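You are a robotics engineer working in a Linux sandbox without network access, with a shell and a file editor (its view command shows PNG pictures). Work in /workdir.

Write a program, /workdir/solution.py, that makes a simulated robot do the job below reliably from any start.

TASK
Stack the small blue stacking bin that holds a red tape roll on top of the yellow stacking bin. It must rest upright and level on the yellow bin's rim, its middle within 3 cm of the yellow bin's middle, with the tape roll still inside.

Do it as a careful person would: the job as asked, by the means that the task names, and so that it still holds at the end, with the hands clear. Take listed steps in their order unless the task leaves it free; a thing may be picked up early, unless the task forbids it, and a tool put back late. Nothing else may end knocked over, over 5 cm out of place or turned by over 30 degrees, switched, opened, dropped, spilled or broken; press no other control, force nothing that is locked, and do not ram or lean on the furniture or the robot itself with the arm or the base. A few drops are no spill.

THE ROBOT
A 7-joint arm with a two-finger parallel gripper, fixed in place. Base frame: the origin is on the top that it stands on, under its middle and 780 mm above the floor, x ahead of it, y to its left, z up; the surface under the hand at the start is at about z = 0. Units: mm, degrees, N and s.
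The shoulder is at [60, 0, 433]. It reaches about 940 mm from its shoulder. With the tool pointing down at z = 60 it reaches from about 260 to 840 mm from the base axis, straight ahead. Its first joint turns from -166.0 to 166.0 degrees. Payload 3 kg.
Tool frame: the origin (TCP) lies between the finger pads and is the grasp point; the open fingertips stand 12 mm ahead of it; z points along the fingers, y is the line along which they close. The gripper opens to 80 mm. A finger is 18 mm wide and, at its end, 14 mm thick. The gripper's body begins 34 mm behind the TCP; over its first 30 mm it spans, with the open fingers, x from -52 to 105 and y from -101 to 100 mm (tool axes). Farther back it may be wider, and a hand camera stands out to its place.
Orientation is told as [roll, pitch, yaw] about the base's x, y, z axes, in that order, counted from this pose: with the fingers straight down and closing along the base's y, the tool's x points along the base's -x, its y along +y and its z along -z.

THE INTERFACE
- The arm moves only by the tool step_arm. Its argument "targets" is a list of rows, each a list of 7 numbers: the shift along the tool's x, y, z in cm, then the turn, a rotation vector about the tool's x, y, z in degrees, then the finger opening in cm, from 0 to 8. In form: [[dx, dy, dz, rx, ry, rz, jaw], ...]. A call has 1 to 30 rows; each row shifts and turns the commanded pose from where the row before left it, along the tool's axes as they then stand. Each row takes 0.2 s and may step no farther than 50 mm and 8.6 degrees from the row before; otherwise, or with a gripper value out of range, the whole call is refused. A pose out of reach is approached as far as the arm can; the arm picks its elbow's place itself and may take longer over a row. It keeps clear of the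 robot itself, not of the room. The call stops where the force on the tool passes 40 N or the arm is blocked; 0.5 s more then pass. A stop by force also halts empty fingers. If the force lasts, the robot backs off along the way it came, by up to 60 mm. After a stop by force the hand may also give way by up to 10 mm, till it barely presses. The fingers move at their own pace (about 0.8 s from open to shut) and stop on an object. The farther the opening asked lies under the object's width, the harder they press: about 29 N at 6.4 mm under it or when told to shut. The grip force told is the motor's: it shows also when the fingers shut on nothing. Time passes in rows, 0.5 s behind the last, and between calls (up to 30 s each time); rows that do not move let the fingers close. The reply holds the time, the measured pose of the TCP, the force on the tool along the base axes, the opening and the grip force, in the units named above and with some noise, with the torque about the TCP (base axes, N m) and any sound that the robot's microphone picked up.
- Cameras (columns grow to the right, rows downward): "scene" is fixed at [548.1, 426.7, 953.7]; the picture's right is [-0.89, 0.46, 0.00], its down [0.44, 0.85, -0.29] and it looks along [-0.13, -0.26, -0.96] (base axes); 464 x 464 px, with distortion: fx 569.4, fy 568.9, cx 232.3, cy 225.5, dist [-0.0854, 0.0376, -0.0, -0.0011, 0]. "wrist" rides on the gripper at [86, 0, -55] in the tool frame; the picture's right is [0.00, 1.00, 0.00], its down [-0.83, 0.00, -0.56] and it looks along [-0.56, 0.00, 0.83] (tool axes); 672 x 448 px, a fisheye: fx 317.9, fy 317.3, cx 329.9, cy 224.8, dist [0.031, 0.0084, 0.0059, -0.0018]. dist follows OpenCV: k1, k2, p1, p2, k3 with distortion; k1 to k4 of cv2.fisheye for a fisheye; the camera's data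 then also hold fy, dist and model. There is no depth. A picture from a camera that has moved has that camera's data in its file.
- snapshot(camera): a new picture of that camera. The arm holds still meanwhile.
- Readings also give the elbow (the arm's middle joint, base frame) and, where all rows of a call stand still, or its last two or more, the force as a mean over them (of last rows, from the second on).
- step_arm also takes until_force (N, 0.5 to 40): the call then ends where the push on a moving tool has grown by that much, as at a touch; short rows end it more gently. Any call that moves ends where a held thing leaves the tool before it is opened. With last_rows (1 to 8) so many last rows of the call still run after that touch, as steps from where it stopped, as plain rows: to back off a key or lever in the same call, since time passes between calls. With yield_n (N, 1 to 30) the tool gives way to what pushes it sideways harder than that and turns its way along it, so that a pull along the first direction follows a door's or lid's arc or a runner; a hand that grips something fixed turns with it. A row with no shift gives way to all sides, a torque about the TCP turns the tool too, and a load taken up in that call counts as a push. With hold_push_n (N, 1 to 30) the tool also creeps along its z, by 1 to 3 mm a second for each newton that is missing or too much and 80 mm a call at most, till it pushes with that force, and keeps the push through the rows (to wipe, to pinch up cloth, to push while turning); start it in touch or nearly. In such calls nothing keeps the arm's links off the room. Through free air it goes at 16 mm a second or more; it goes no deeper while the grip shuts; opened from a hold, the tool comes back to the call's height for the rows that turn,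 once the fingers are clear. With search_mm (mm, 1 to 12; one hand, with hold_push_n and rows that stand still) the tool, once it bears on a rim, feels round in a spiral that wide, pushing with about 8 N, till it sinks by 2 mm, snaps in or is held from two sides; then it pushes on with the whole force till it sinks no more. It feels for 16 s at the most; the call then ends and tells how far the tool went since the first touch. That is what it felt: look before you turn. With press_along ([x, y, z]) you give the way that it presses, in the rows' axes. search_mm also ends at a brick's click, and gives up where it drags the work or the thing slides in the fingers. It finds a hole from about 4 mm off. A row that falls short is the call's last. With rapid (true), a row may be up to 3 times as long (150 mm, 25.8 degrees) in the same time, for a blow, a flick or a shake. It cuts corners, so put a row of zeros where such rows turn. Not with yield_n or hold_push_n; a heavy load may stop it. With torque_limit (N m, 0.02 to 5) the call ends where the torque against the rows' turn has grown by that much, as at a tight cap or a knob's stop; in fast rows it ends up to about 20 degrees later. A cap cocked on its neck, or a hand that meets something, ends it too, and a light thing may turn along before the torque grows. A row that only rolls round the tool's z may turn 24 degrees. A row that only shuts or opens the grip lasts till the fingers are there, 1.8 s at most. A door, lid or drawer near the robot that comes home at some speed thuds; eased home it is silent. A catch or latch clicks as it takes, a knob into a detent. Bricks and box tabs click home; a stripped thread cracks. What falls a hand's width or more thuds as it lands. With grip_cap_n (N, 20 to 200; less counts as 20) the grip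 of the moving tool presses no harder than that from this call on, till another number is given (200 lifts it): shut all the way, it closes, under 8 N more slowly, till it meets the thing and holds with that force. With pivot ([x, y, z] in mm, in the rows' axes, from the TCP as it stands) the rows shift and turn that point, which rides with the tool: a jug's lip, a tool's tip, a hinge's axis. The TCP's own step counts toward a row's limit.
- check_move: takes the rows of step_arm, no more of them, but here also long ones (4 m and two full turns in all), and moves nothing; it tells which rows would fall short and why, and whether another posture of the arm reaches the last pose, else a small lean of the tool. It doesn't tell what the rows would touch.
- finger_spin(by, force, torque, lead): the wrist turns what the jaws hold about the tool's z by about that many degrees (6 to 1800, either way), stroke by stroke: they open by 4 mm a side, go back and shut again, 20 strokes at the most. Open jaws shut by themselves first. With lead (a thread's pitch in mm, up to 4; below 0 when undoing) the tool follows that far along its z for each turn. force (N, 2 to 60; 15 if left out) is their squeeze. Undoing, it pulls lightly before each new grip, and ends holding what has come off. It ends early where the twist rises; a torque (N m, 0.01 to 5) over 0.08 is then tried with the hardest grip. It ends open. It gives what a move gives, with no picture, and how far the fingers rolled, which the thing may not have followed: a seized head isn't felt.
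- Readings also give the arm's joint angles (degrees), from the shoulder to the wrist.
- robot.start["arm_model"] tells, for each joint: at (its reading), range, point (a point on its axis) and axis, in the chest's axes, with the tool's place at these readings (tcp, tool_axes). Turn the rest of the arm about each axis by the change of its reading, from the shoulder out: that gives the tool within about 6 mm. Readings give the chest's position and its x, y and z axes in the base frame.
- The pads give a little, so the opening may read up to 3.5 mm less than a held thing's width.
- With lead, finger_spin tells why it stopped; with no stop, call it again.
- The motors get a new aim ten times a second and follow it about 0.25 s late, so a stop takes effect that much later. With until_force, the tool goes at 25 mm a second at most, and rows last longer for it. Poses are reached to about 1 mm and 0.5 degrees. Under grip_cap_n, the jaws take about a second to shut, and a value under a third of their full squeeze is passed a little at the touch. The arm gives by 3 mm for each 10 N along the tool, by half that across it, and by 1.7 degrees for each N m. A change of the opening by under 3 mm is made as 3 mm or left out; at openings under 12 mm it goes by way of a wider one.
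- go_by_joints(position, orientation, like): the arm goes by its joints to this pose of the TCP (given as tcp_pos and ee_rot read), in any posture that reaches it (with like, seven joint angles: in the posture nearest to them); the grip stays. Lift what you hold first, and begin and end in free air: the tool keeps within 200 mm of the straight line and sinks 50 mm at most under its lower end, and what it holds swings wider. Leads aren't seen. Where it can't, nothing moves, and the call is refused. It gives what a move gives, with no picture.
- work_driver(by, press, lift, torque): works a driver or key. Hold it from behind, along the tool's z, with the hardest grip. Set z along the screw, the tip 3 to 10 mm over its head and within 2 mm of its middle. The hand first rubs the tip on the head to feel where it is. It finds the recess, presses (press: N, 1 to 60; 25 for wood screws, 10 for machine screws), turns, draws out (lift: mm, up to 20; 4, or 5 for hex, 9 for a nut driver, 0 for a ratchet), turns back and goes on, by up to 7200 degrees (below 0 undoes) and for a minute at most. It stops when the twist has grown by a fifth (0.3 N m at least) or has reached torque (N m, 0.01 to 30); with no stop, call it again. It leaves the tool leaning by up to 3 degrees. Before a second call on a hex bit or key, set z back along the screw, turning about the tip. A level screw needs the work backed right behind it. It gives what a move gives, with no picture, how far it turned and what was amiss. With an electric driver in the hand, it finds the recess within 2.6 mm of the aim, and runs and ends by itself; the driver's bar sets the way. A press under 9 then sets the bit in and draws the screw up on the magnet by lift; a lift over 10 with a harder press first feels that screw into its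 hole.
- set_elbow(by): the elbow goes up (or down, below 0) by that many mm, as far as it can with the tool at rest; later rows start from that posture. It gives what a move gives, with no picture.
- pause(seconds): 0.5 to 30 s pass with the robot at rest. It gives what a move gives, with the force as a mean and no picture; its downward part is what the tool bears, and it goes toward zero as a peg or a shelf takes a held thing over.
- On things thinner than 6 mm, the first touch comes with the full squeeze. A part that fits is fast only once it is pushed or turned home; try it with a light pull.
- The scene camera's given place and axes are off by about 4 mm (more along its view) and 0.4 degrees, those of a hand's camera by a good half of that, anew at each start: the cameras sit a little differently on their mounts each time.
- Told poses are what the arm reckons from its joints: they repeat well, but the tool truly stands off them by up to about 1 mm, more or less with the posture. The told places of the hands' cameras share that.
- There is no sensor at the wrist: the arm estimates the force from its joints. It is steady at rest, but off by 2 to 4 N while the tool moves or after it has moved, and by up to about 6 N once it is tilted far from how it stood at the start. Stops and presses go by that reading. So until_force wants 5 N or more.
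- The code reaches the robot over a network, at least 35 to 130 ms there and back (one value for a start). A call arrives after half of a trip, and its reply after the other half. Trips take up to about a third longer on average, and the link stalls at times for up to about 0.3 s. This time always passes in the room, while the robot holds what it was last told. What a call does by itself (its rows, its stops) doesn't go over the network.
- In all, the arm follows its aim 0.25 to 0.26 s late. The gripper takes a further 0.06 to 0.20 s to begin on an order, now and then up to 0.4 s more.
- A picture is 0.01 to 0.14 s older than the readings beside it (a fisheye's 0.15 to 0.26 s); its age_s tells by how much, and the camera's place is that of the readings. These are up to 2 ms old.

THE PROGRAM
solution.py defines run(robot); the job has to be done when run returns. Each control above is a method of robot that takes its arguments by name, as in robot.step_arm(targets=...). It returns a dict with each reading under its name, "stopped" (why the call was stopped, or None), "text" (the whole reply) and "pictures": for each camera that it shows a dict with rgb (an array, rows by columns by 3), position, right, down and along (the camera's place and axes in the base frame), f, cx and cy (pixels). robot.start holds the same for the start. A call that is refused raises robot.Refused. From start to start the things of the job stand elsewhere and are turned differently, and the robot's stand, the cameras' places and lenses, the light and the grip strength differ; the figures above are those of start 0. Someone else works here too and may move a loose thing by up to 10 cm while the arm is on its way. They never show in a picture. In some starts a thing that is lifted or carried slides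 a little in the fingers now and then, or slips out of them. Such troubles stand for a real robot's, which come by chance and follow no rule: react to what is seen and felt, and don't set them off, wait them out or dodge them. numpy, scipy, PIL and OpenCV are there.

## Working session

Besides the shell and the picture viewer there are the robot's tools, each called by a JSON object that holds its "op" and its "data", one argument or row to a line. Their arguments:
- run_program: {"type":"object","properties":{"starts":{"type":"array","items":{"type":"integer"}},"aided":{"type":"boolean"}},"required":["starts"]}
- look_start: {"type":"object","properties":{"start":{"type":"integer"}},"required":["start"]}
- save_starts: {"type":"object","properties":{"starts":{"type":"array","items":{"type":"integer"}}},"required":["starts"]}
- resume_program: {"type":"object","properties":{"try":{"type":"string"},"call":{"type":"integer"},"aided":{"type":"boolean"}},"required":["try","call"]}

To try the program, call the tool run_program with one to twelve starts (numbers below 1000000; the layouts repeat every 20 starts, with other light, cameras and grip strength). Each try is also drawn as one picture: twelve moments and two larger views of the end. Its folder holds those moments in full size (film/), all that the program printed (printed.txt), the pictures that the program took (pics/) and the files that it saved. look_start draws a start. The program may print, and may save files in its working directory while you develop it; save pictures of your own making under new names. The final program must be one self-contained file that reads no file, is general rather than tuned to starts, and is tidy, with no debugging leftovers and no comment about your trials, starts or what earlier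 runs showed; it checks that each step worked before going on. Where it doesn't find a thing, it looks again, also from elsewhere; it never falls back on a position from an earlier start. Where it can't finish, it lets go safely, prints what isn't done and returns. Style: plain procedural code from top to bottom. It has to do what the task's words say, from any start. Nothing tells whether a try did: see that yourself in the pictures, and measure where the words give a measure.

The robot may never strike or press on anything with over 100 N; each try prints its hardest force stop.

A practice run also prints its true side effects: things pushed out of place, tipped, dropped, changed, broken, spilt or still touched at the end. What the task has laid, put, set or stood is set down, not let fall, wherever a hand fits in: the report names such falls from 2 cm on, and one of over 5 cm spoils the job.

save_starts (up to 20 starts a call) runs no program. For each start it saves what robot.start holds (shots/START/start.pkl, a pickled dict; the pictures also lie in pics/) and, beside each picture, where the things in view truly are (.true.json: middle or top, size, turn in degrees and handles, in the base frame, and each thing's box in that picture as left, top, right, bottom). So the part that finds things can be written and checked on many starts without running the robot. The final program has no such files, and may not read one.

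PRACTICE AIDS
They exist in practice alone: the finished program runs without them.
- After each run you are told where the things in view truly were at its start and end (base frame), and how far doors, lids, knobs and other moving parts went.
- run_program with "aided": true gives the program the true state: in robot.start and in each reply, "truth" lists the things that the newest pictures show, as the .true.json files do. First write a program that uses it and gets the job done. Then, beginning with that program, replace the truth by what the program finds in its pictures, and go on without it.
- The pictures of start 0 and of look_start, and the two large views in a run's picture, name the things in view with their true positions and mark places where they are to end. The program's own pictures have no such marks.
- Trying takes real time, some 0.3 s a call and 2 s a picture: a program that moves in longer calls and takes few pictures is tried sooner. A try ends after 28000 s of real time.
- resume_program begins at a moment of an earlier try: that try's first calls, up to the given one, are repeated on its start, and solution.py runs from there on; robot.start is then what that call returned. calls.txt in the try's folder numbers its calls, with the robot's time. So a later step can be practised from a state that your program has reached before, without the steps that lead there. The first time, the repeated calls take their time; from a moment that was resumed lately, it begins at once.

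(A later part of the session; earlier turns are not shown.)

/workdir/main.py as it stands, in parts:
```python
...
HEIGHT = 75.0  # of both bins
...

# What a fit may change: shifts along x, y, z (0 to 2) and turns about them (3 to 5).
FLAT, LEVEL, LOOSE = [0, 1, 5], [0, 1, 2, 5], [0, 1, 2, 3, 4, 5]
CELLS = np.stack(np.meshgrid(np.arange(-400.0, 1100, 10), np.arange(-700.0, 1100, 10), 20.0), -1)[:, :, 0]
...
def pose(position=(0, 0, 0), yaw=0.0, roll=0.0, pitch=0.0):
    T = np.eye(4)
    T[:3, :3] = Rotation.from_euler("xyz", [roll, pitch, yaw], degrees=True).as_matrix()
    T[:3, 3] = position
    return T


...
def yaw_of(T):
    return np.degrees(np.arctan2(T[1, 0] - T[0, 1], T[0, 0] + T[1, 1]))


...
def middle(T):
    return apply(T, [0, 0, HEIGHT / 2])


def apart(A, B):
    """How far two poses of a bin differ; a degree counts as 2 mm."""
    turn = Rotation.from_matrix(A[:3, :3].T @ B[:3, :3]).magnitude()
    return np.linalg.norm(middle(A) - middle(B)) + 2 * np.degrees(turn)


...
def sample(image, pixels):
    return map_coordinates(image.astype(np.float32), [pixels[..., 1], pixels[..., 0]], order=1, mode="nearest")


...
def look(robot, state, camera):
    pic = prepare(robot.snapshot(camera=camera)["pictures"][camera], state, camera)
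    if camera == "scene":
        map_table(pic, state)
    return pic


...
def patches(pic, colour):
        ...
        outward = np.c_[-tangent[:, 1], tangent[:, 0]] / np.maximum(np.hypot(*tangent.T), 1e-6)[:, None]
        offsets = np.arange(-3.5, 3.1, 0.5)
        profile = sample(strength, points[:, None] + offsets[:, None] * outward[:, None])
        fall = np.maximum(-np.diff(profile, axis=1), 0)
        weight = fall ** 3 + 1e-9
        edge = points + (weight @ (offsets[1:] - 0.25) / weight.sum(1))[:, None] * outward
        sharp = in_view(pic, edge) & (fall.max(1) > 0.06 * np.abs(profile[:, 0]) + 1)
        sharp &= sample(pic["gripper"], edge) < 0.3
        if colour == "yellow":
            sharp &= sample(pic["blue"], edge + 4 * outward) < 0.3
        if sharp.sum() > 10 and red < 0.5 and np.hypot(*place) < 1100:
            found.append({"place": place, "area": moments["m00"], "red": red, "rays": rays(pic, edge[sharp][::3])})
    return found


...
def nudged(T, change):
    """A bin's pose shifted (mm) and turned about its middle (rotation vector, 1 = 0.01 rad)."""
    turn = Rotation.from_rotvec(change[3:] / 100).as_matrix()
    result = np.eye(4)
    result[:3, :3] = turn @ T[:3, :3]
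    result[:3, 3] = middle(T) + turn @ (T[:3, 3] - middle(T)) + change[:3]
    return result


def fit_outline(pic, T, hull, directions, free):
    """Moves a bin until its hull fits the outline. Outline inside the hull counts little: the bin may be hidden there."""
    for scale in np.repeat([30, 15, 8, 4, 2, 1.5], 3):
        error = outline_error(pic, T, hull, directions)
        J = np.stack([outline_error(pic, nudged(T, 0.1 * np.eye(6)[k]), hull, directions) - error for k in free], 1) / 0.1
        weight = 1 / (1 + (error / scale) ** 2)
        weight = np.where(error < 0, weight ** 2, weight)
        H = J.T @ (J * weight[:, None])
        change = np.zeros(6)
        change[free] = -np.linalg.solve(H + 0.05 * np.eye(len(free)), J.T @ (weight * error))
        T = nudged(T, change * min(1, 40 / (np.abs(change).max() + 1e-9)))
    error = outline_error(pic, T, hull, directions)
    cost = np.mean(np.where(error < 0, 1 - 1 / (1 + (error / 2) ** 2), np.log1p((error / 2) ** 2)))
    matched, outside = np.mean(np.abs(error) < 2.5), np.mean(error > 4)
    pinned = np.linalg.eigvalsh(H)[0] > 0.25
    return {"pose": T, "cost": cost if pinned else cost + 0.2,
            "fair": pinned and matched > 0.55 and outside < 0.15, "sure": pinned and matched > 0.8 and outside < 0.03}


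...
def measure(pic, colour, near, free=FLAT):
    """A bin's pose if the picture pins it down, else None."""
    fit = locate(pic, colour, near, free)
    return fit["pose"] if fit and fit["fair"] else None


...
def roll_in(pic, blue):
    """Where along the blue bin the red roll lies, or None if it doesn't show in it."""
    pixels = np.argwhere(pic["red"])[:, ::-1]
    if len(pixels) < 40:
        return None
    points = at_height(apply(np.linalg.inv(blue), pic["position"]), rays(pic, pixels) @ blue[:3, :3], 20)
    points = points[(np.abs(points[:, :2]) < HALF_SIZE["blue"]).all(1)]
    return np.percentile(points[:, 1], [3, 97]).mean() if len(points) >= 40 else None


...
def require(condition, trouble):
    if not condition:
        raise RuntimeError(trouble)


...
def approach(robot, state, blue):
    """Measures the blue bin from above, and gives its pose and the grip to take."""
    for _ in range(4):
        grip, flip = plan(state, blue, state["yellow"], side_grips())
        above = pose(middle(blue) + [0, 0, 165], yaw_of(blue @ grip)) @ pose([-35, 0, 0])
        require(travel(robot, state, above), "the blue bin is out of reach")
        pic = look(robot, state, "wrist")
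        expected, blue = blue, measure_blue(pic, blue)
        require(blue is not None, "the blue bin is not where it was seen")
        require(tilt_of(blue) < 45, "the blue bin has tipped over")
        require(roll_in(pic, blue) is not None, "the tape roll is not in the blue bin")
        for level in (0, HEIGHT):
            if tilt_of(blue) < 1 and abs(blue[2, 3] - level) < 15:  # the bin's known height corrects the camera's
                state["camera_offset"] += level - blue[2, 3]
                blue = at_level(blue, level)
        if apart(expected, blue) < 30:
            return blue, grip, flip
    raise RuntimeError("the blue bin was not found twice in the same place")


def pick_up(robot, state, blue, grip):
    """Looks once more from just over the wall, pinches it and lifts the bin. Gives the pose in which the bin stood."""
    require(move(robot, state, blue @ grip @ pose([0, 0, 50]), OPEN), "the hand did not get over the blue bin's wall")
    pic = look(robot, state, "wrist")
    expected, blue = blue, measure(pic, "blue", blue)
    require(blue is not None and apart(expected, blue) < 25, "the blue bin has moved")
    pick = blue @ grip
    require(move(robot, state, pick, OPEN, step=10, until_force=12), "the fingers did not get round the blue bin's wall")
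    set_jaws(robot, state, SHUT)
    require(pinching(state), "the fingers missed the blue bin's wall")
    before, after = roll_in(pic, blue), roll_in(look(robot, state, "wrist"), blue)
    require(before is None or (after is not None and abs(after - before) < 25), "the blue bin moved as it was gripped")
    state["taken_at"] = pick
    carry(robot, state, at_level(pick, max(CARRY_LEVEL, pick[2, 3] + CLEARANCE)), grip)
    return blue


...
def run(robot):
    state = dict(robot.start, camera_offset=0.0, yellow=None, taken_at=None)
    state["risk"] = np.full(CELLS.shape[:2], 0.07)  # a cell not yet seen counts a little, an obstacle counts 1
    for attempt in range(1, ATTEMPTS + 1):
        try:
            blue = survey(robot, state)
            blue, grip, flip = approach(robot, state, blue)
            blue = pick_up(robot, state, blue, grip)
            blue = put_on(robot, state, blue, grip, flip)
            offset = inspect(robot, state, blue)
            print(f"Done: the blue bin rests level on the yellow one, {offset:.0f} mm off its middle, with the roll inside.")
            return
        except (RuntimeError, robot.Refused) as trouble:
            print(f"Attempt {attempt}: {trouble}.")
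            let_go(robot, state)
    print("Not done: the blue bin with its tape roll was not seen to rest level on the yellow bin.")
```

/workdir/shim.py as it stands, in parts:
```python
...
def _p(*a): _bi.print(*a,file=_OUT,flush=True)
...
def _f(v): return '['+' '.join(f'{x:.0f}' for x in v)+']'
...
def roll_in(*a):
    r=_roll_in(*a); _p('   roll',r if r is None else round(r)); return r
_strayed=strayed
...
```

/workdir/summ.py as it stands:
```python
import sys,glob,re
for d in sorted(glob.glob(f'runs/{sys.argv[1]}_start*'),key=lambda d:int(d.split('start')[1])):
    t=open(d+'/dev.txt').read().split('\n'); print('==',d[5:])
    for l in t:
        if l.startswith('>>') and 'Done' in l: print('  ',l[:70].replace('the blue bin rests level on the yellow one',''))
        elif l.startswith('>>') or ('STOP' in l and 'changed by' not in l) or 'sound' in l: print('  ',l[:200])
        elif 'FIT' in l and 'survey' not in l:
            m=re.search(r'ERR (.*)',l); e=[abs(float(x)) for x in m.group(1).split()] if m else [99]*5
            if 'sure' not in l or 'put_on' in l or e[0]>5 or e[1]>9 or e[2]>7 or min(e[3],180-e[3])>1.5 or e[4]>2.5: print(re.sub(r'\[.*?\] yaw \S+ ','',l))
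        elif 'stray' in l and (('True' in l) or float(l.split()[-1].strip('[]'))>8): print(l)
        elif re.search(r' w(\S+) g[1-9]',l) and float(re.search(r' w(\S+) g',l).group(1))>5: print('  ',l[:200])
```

View /workdir/pics/e1.png

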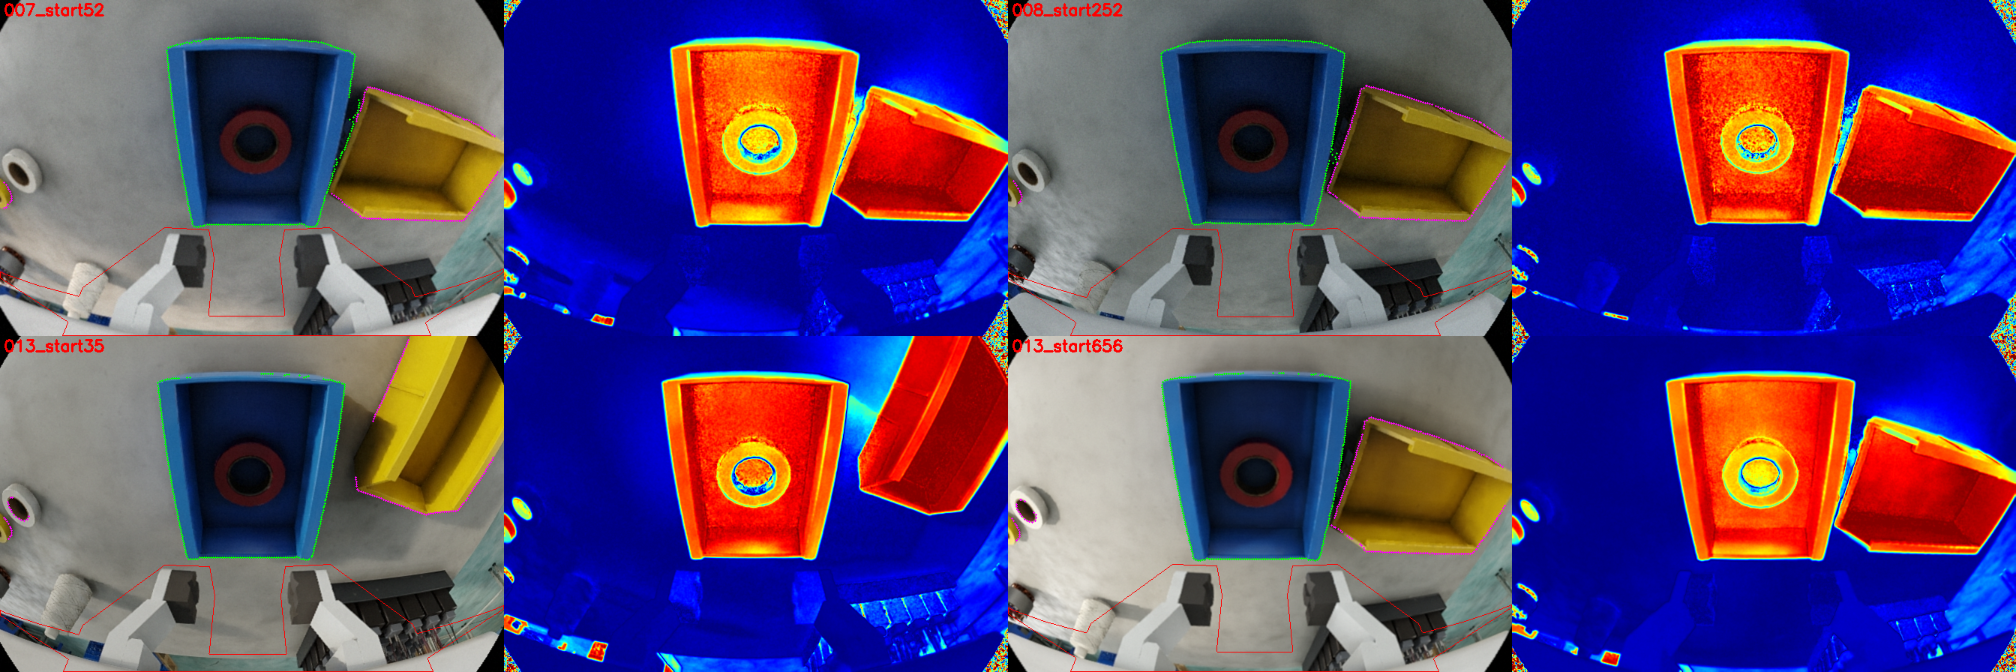

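```bash
cd /workdir && python - <<'E'
s=open('main.py').read()
def rep(a,b):
    global s
    assert s.count(a)==1,a
    s=s.replace(a,b)
rep('''# What a fit may change: shifts along x, y, z (0 to 2) and turns about them (3 to 5).
FLAT, LEVEL, LOOSE = [0, 1, 5], [0, 1, 2, 5], [0, 1, 2, 3, 4, 5]''','''# What a fit may change: shifts along the bin's x, y, z (0 to 2) and turns about them (3 to 5).
ACROSS, FLAT, LEVEL, LOOSE = [0, 5], [0, 1, 5], [0, 1, 2, 5], [0, 1, 2, 3, 4, 5]''')
rep('''    """A bin's pose shifted (mm) and turned about its middle (rotation vector, 1 = 0.01 rad)."""
    turn = Rotation.from_rotvec(change[3:] / 100).as_matrix()
    result = np.eye(4)
    result[:3, :3] = turn @ T[:3, :3]
    result[:3, 3] = middle(T) + turn @ (T[:3, 3] - middle(T)) + change[:3]
    return result
''','''    """A bin's pose shifted (mm) and turned about its middle (rotation vector, 1 = 0.01 rad), in its own axes."""
    step = np.eye(4)
    step[:3, :3] = Rotation.from_rotvec(change[3:] / 100).as_matrix()
    step[:3, 3] = change[:3] + [0, 0, HEIGHT / 2] - middle(step)
    return T @ step
''')
rep('''"fair": pinned and matched > 0.55 and outside < 0.15,''','''"fair": pinned and matched > 0.5 and outside < 0.25,''')
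rep('''        if colour == "yellow":
            sharp &= sample(pic["blue"], edge + 4 * outward) < 0.3
''','''        if colour == "yellow":  # where it borders on the blue bin or on its own deep shade, the bin goes on
            sharp &= (sample(pic["blue"], edge + 4 * outward) < 0.3) & (sample(r, edge + 3 * outward) > 32)
''')
rep('''    """Where along the blue bin the red roll lies, or None if it doesn't show in it."""''','''    """Where on the blue bin's floor the red roll lies, or None if it doesn't show in it."""''')
rep('''np.percentile(points[:, 1], [3, 97]).mean() if''','''np.percentile(points[:, :2], [3, 97], axis=0).mean(0) if''')
rep('''    """Measures the blue bin from above, and gives its pose and the grip to take."""''','''    """Measures the blue bin from above. Gives its pose, the roll's place in it, the grip and the way round to set it down."""''')
rep('''        require(roll_in(pic, blue) is not None, "the tape roll is not in the blue bin")
''','''        roll = roll_in(pic, blue)
        require(roll is not None, "the tape roll is not in the blue bin")
''')
rep('''            return blue, grip, flip
''','''            return blue, roll, grip, flip
''')
rep('''def pick_up(robot, state, blue, grip):''','''def pick_up(robot, state, blue, roll, grip):''')
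rep('''    pic = look(robot, state, "wrist")
    expected, blue = blue, measure(pic, "blue", blue)
    require(blue is not None and apart(expected, blue) < 25, "the blue bin has moved")
''','''    expected, blue = blue, measure(look(robot, state, "wrist"), "blue", blue, ACROSS)
    require(blue is not None and apart(expected, blue) < 25, "the blue bin has moved")
''')
rep('''    before, after = roll_in(pic, blue), roll_in(look(robot, state, "wrist"), blue)
    require(before is None or (after is not None and abs(after - before) < 25), "the blue bin moved as it was gripped")
''','''    roll_now = roll_in(look(robot, state, "wrist"), blue)
    require(roll_now is None or np.linalg.norm(roll_now - roll) < 25, "the blue bin is not gripped at its middle")
''')
rep('''            blue, grip, flip = approach(robot, state, blue)
            blue = pick_up(robot, state, blue, grip)
''','''            blue, roll, grip, flip = approach(robot, state, blue)
            blue = pick_up(robot, state, blue, roll, grip)
''')
open('main.py','w').write(s)
t=open('shim.py').read().replace("r if r is None else round(r))","r if r is None else _f(r))")
open('shim.py','w').write(t)
E
cat > inj.py <<'E'


_run2=run; _I={'done':False}
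def _off(lo,hi,turn):
    a=_I['rng'].uniform(0,360); d=_I['rng'].uniform(lo,hi); T=pose([d*np.cos(np.radians(a)),d*np.sin(np.radians(a)),0],_I['rng'].uniform(-turn,turn)); _p('>> inject',_I['kind'],_f(T[:2,3]),round(yaw_of(T))); _I['done']=True; return T
def _due(*k): return _I['kind'] in k and not _I['done']
_survey=survey
def survey(*a):
    b=_survey(*a); return b@_off(70,100,25) if _due('b1') else b
_approach=approach
def approach(*a):
    b,*r=_approach(*a)
    if _due('b2'): b=b@_off(40,100,15)
    if _due('b3'): b=b@pose([0,50,0]); _I['done']=True; _p('>> inject b3')
    return (b,*r)
_put_on=put_on
def put_on(robot,state,*a):
    _I['put']=True
    if _due('y1'): state['yellow']=state['yellow']@_off(60,100,20)
    if _due('y2'): state['yellow']=state['yellow']@pose([90*np.sign(a[1][0,3])*(1 if a[2]==0 else -1),20,0],10); _I['done']=True; _p('>> inject y2')
    return _put_on(robot,state,*a)
_rest=resting_pose
def resting_pose(y,f,g):
    import sys
    fr=sys._getframe(1)
    if fr.f_code.co_name=='put_on' and y is fr.f_locals.get('yellow'):
        if _due('mis'): d=_I['rng'].choice([-1,1])*_I['rng'].uniform(22,35); _p('>> inject mis',round(d)); _I['done']=True; y=y@pose([d,0,0])
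        if _due('long'): _p('>> inject long'); _I['done']=True; y=y@pose([0,40,0])
        if _due('late'): _I['late']=_off(40,90,5); y=y@_I['late']
    return _rest(y,f,g)
_strayed2=strayed
def strayed(pic,y):
    r=_strayed2(pic,y@_I.get('late',np.eye(4)))
    if r or pic['model']=='fisheye': _I.pop('late',None)
    return r
class _Drop:
    def __init__(s,r): s.r=r
    def __getattr__(s,n): return getattr(s.r,n)
    def step_arm(s,targets,**k):
        if _I.get('put') and _due('drop','swing'):
            _I['done']=True; n=len(targets); i=int(_I['rng'].uniform(0,.9)*n); _p('>> inject',_I['kind'],i,n)
            pre=[[0]*6+[1.4]]*4 if _I['kind']=='swing' else []
            s.r.step_arm(targets=targets[:i+1]); s.r.step_arm(targets=pre+[[0]*6+[3.0]]*2)
            targets=targets[i+1:] or [[0]*7]
        return s.r.step_arm(targets=targets,**k)
def run(robot):
    key=int(abs(robot.start['tcp_pos'][0])*10); _I['rng']=np.random.default_rng(key); _I['kind']=KINDS[key%len(KINDS)] if isinstance(KINDS,list) else KINDS[round(robot.start['tcp_pos'][0])]
    _run2(_Drop(robot))
E
cat > mk.py <<'E'
import sys,pickle
K={}
for a in sys.argv[1:]:
    s,k=a.split(':'); K[round(pickle.load(open(f'shots/{s}/start.pkl','rb'))['tcp_pos'][0])]=k
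assert len(K)==len(sys.argv)-1
open('solution.py','w').write(open('main.py').read()+open('shim.py').read()+open('inj.py').read()+f'KINDS={K}\n')
E
python mk.py 40:b1 42:b2 43:b3 44:y1 47:y2 51:late 52:late 54:mis 55:mis 56:long 60:drop 62:swing && python t5.py | grep "\["
```

```text
Traceback (most recent call last):
  File "/workdir/mk.py", line 5, in <module>
    assert len(K)==len(sys.argv)-1
           ^^^^^^^^^^^^^^^^^^^^^^^
AssertionError
```

{"op": "run_program", "data": {
  "starts": [40,42,43,44,47,51,52,54,55,56,60,62],
  "aided": true
}}

```text
start 40: the program ran to its end; ended at 33 s after 24 calls; force stops 0; side effects: none; picture: runs/014_start40/film.png
truly, at the start (base frame, mm): parts bin middle [370.0, 219.0, 38.0], turned 0.0 degrees; kit bin middle [616.0, 168.0, 38.0], turned 156.0 degrees; tape roll middle [370.0, 219.0, 14.0], turned 0.0 degrees; tape roll middle [-20.0, 169.0, 10.0], turned 0.0 degrees; copper coil middle [-102.0, 352.0, 8.0], turned 4.0 degrees; copper coil middle [-99.0, 452.0, 8.0], turned 0.0 degrees; copper coil middle [-98.0, 551.0, 8.0], turned -3.0 degrees
truly, at the end (base frame, mm): parts bin middle [618.0, 169.0, 113.0], turned -24.0 degrees; kit bin middle [616.0, 168.0, 38.0], turned 156.0 degrees; tape roll middle [619.0, 170.0, 89.0], turned -24.0 degrees; field coil middle [591.0, -205.0, 172.0], turned -1.0 degrees; field coil middle [545.0, -204.0, 172.0], turned -1.0 degrees; field coil middle [639.0, -205.0, 171.0], turned 0.0 degrees; field coil middle [686.0, -205.0, 172.0], turned 1.0 degrees; field coil middle [732.0, -205.0, 172.0], turned 0.0 degrees; field coil middle [591.0, -262.0, 172.0], turned -2.0 degrees; field coil middle [545.0, -262.0, 172.0], turned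 1.0 degrees; field coil middle [638.0, -262.0, 172.0], turned 1.0 degrees; field coil middle [780.0, -204.0, 171.0], turned 2.0 degrees; field coil middle [686.0, -262.0, 172.0], turned 1.0 degrees
Done: the blue bin rests level on the yellow one, 3 mm off its middle, with the roll inside.

start 42: the program ran to its end; ended at 32 s after 24 calls; force stops 0; side effects: none; picture: runs/014_start42/film.png
truly, at the start (base frame, mm): parts bin middle [445.0, 120.0, 38.0], turned 90.0 degrees; kit bin middle [518.0, 406.0, 38.0], turned 109.0 degrees; tape roll middle [495.0, -270.0, 10.0], turned 90.0 degrees; tape roll middle [445.0, 120.0, 14.0], turned 90.0 degrees; tape roll middle [545.0, -400.0, 10.0], turned 90.0 degrees; copper coil middle [298.0, -352.0, 8.0], turned 94.0 degrees
truly, at the end (base frame, mm): parts bin middle [518.0, 404.0, 113.0], turned 108.0 degrees; kit bin middle [518.0, 406.0, 38.0], turned 109.0 degrees; tape roll middle [518.0, 408.0, 89.0], turned 109.0 degrees
Done: the blue bin rests level on the yellow one, 2 mm off its middle, with the roll inside.

start 43: the program ran to its end; ended at 37 s after 24 calls; force stops 0; side effects: none; picture: runs/014_start43/film.png
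truly, at the start (base frame, mm): parts bin middle [541.0, 70.0, 38.0], turned 90.0 degrees; kit bin middle [449.0, 287.0, 38.0], turned 73.0 degrees; tape roll middle [541.0, 70.0, 14.0], turned 90.0 degrees
truly, at the end (base frame, mm): parts bin middle [452.0, 289.0, 113.0], turned 73.0 degrees; kit bin middle [449.0, 287.0, 38.0], turned 73.0 degrees; tape roll middle [452.0, 288.0, 89.0], turned 73.0 degrees
Done: the blue bin rests level on the yellow one, 3 mm off its middle, with the roll inside.

start 44: the program ran to its end; ended at 32 s after 24 calls; force stops 0; side effects: none; picture: runs/014_start44/film.png
truly, at the start (base frame, mm): parts bin middle [470.0, 287.0, 38.0], turned 0.0 degrees; kit bin middle [718.0, 211.0, 38.0], turned 7.0 degrees; tape roll middle [470.0, 287.0, 14.0], turned 0.0 degrees; tape roll middle [80.0, 237.0, 10.0], turned 0.0 degrees
truly, at the end (base frame, mm): parts bin middle [721.0, 209.0, 113.0], turned 7.0 degrees; kit bin middle [718.0, 211.0, 38.0], turned 7.0 degrees; tape roll middle [720.0, 209.0, 89.0], turned 7.0 degrees; field coil middle [691.0, -205.0, 172.0], turned -1.0 degrees; field coil middle [645.0, -204.0, 172.0], turned -1.0 degrees; field coil middle [739.0, -205.0, 171.0], turned 0.0 degrees; field coil middle [786.0, -205.0, 172.0], turned 1.0 degrees; field coil middle [832.0, -205.0, 172.0], turned 0.0 degrees
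Done: the blue bin rests level on the yellow one, 3 mm off its middle, with the roll inside.

start 47: the program ran to its end; ended at 37 s after 24 calls; force stops 0; side effects: none; picture: runs/014_start47/film.png
truly, at the start (base frame, mm): parts bin middle [500.0, 235.0, 38.0], turned 90.0 degrees; kit bin middle [306.0, 483.0, 38.0], turned 78.0 degrees; tape roll middle [550.0, -155.0, 10.0], turned 90.0 degrees; tape roll middle [500.0, 235.0, 14.0], turned 90.0 degrees
truly, at the end (base frame, mm): parts bin middle [308.0, 484.0, 113.0], turned 78.0 degrees; kit bin middle [306.0, 483.0, 38.0], turned 78.0 degrees; tape roll middle [307.0, 483.0, 89.0], turned 78.0 degrees
Done: the blue bin rests level on the yellow one, 2 mm off its middle, with the roll inside.

start 51: the program ran to its end; ended at 31 s after 24 calls; force stops 0; side effects: none; picture: runs/014_start51/film.png
truly, at the start (base frame, mm): parts bin middle [543.0, 120.0, 38.0], turned 90.0 degrees; kit bin middle [434.0, 407.0, 38.0], turned 172.0 degrees; tape roll middle [543.0, 120.0, 14.0], turned 90.0 degrees; tape roll middle [593.0, -270.0, 10.0], turned 90.0 degrees
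truly, at the end (base frame, mm): parts bin middle [436.0, 405.0, 113.0], turned 172.0 degrees; kit bin middle [434.0, 407.0, 38.0], turned 172.0 degrees; tape roll middle [437.0, 405.0, 89.0], turned 172.0 degrees
Done: the blue bin rests level on the yellow one, 3 mm off its middle, with the roll inside.

start 52: the program ran to its end; ended at 35 s after 24 calls; force stops 0; side effects: none; picture: runs/014_start52/film.png
truly, at the start (base frame, mm): parts bin middle [470.0, 272.0, 38.0], turned 0.0 degrees; kit bin middle [764.0, 173.0, 38.0], turned -157.0 degrees; tape roll middle [470.0, 272.0, 14.0], turned 0.0 degrees; copper coil middle [1.0, 452.0, 8.0], turned 0.0 degrees; tape roll middle [80.0, 222.0, 10.0], turned 0.0 degrees; copper coil middle [-2.0, 352.0, 8.0], turned 4.0 degrees; copper coil middle [2.0, 551.0, 8.0], turned -3.0 degrees
truly, at the end (base frame, mm): parts bin middle [766.0, 176.0, 113.0], turned -157.0 degrees; kit bin middle [764.0, 173.0, 38.0], turned -157.0 degrees; tape roll middle [763.0, 175.0, 89.0], turned -156.0 degrees
Done: the blue bin rests level on the yellow one, 4 mm off its middle, with the roll inside.

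start 54: the program ran to its end; ended at 30 s after 24 calls; force stops 0; side effects: none; picture: runs/014_start54/film.png
truly, at the start (base frame, mm): parts bin middle [550.0, 59.0, 38.0], turned 90.0 degrees; kit bin middle [600.0, 443.0, 38.0], turned 113.0 degrees; tape roll middle [550.0, 59.0, 14.0], turned 90.0 degrees; field coil middle [854.0, 295.0, 172.0], turned 89.0 degrees; field coil middle [855.0, 342.0, 172.0], turned 89.0 degrees
truly, at the end (base frame, mm): parts bin middle [598.0, 441.0, 113.0], turned 112.0 degrees; kit bin middle [600.0, 443.0, 38.0], turned 113.0 degrees; tape roll middle [597.0, 439.0, 89.0], turned 113.0 degrees
Done: the blue bin rests level on the yellow one, 4 mm off its middle, with the roll inside.

start 55: the program ran to its end; ended at 37 s after 24 calls; force stops 0; side effects: none; picture: runs/014_start55/film.png
truly, at the start (base frame, mm): parts bin middle [465.0, 70.0, 38.0], turned 90.0 degrees; kit bin middle [393.0, 331.0, 38.0], turned -37.0 degrees; tape roll middle [465.0, 70.0, 14.0], turned 90.0 degrees
truly, at the end (base frame, mm): parts bin middle [393.0, 331.0, 113.0], turned -37.0 degrees; kit bin middle [393.0, 331.0, 38.0], turned -37.0 degrees; tape roll middle [394.0, 328.0, 89.0], turned -36.0 degrees
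Done: the blue bin rests level on the yellow one, 2 mm off its middle, with the roll inside.

start 56: the program ran to its end; ended at 37 s after 24 calls; force stops 0; side effects: none; picture: runs/014_start56/film.png
truly, at the start (base frame, mm): parts bin middle [550.0, 222.0, 38.0], turned 90.0 degrees; kit bin middle [491.0, 505.0, 38.0], turned 117.0 degrees; tape roll middle [600.0, -168.0, 10.0], turned 90.0 degrees; tape roll middle [550.0, 222.0, 14.0], turned 90.0 degrees; tape roll middle [650.0, -298.0, 10.0], turned 90.0 degrees
truly, at the end (base frame, mm): parts bin middle [491.0, 506.0, 113.0], turned 117.0 degrees; kit bin middle [491.0, 505.0, 38.0], turned 117.0 degrees; tape roll middle [489.0, 510.0, 89.0], turned 117.0 degrees; field coil middle [855.0, 389.0, 171.0], turned 90.0 degrees; field coil middle [855.0, 341.0, 172.0], turned 89.0 degrees; field coil middle [855.0, 436.0, 172.0], turned 91.0 degrees
Done: the blue bin rests level on the yellow one, 1 mm off its middle, with the roll inside.

start 60: the program ran to its end; ended at 32 s after 24 calls; force stops 0; side effects: none; picture: runs/014_start60/film.png
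truly, at the start (base frame, mm): parts bin middle [370.0, 219.0, 38.0], turned 0.0 degrees; kit bin middle [616.0, 168.0, 38.0], turned 156.0 degrees; tape roll middle [370.0, 219.0, 14.0], turned 0.0 degrees
truly, at the end (base frame, mm): parts bin middle [621.0, 168.0, 113.0], turned -25.0 degrees; kit bin middle [616.0, 168.0, 38.0], turned 156.0 degrees; tape roll middle [621.0, 168.0, 89.0], turned -25.0 degrees; field coil middle [591.0, -205.0, 172.0], turned -1.0 degrees; field coil middle [545.0, -204.0, 172.0], turned -1.0 degrees; field coil middle [639.0, -205.0, 171.0], turned 0.0 degrees; field coil middle [686.0, -205.0, 172.0], turned 1.0 degrees; field coil middle [732.0, -205.0, 172.0], turned 0.0 degrees; field coil middle [591.0, -262.0, 172.0], turned -2.0 degrees; field coil middle [545.0, -262.0, 172.0], turned 1.0 degrees; field coil middle [638.0, -262.0, 172.0], turned 1.0 degrees; field coil middle [780.0, -204.0, 171.0], turned 2.0 degrees; field coil middle [686.0, -262.0, 172.0], turned 1.0 degrees
Done: the blue bin rests level on the yellow one, 4 mm off its middle, with the roll inside.

start 62: the program ran to its end; ended at 31 s after 24 calls; force stops 0; side effects: none; picture: runs/014_start62/film.png
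truly, at the start (base frame, mm): parts bin middle [445.0, 120.0, 38.0], turned 90.0 degrees; kit bin middle [518.0, 406.0, 38.0], turned 109.0 degrees
truly, at the end (base frame, mm): parts bin middle [523.0, 406.0, 113.0], turned 109.0 degrees; kit bin middle [518.0, 406.0, 38.0], turned 109.0 degrees; tape roll middle [516.0, 429.0, 89.0], turned 109.0 degrees
Done: the blue bin rests level on the yellow one, 4 mm off its middle, with the roll inside.
```

```bash
cd /workdir && python summ.py 014 | grep -v "Done\|put_on.*sure" | tr '\n' ' ' | cut -c1-1500; sed -i "s/K\[round(pickle.load(open(f'shots\/{s}\/start.pkl','rb'))\['tcp_pos'\]\[0\])\]/K[tuple(round(v) for v in pickle.load(open(f'shots\/{s}\/start.pkl','rb'))['tcp_pos'])]/" mk.py && sed -i "s/KINDS\[round(robot.start\['tcp_pos'\]\[0\])\]/KINDS[min(KINDS,key=lambda k:np.linalg.norm(np.subtract(k,robot.start['tcp_pos'])))]/" inj.py && python mk.py 40:b1 42:b2 43:b3 44:y1 47:y2 51:late 52:late 54:mis 55:mis 56:long 60:drop 62:swing && tail -1 solution.py && python t5.py | grep "\["
```

```text
== 014_start40    FIT pick_up fish 3 blue tilt 0.0 c0.26 fair ERR -0.1 -2.6 -0.5 -0.0 0.0 == 014_start42    FIT pick_up fish 3 blue tilt 0.0 c0.20 fair ERR -1.3 -0.3 -0.5 -0.5 0.0 == 014_start43    FIT pick_up fish 3 blue tilt 0.0 c0.20 fair ERR 1.4 4.0 -0.5 -0.1 0.0    FIT inspect fish 3 yellow tilt 0.0 c0.03 sure ERR 5.1 -1.4 -0.5 0.1 0.0 == 014_start44    FIT pick_up fish 3 blue tilt 0.0 c0.26 fair ERR -0.7 0.7 -0.5 0.2 0.0    FIT inspect fish 3 yellow tilt 0.0 c0.40 fair ERR 0.3 -3.5 -0.5 0.1 0.0 == 014_start47 == 014_start51 == 014_start52    FIT pick_up fish 3 blue tilt 0.0 c0.23 fair ERR -0.7 -0.4 -0.5 -0.5 0.0 == 014_start54    FIT pick_up fish 3 blue tilt 0.0 c0.23 fair ERR -0.8 -3.1 -0.5 -0.2 0.0 == 014_start55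    FIT pick_up fish 3 blue tilt 0.0 c0.24 fair ERR 0.3 -2.8 -0.5 0.3 0.0    FIT inspect fish 3 yellow tilt 0.0 c0.32 fair ERR -0.8 -4.8 -0.5 -0.0 0.0 == 014_start56 == 014_start60    FIT pick_up fish 3 blue tilt 0.0 c0.23 fair ERR 1.0 -1.4 -0.5 0.2 0.0 == 014_start62    FIT inspect fish 3 yellow tilt 0.0 c0.23 fair ERR -2.3 0.5 -0.5 0.1 0.0 
KINDS={(194, 359, 282): 'b1', (470, -122, 329): 'b2', (460, 38, 296): 'b3', (384, 397, 274): 'y1', (436, 14, 326): 'y2', (485, 21, 310): 'late', (276, 424, 300): 'late', (518, 212, 331): 'mis', (450, 333, 324): 'mis', (485, -22, 257): 'long', (467, 309, 298): 'drop', (233, 411, 347): 'swing'}
1 1: 65,-90,0 | 41: 65,-90,0 | 61: 65,-90,0 | 81: [b radi 5 0 c0.28 10] 65,-90,0 | 101: 65,-90,0 | 121: 65,-90,0 | 141: 65,-90,0 | 161: 65,-90,0
5 5: -65,-90,180 | 45: -65,-90,180 | 65: [b radi 2 0 c0.30 10] [y radi 3 -180 c0.39 10] -65,-90,180
7 7: [y radi 3 -0 c0.30 10] 65,90,0 | 47: -65,-90,0 | 67: 65,90,0
8 8: -65,90,0 | 48: -65,90,0 | 68: [y fish 20 -180 c0.25 10] 65,90,0
11 11: [y radi 1 0 c0.23 10] -65,-90,0 | 51: 65,-90,0 | 71: 65,-90,0
12 12: 65,90,0 | 52: [y fish 42 -89 c0.30 10] 65,90,0 | 72: 65,90,0
15 15: [y radi 4 0 c0.26 10] 65,90,0 | 55: 65,90,0 | 75: 65,90,0
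```

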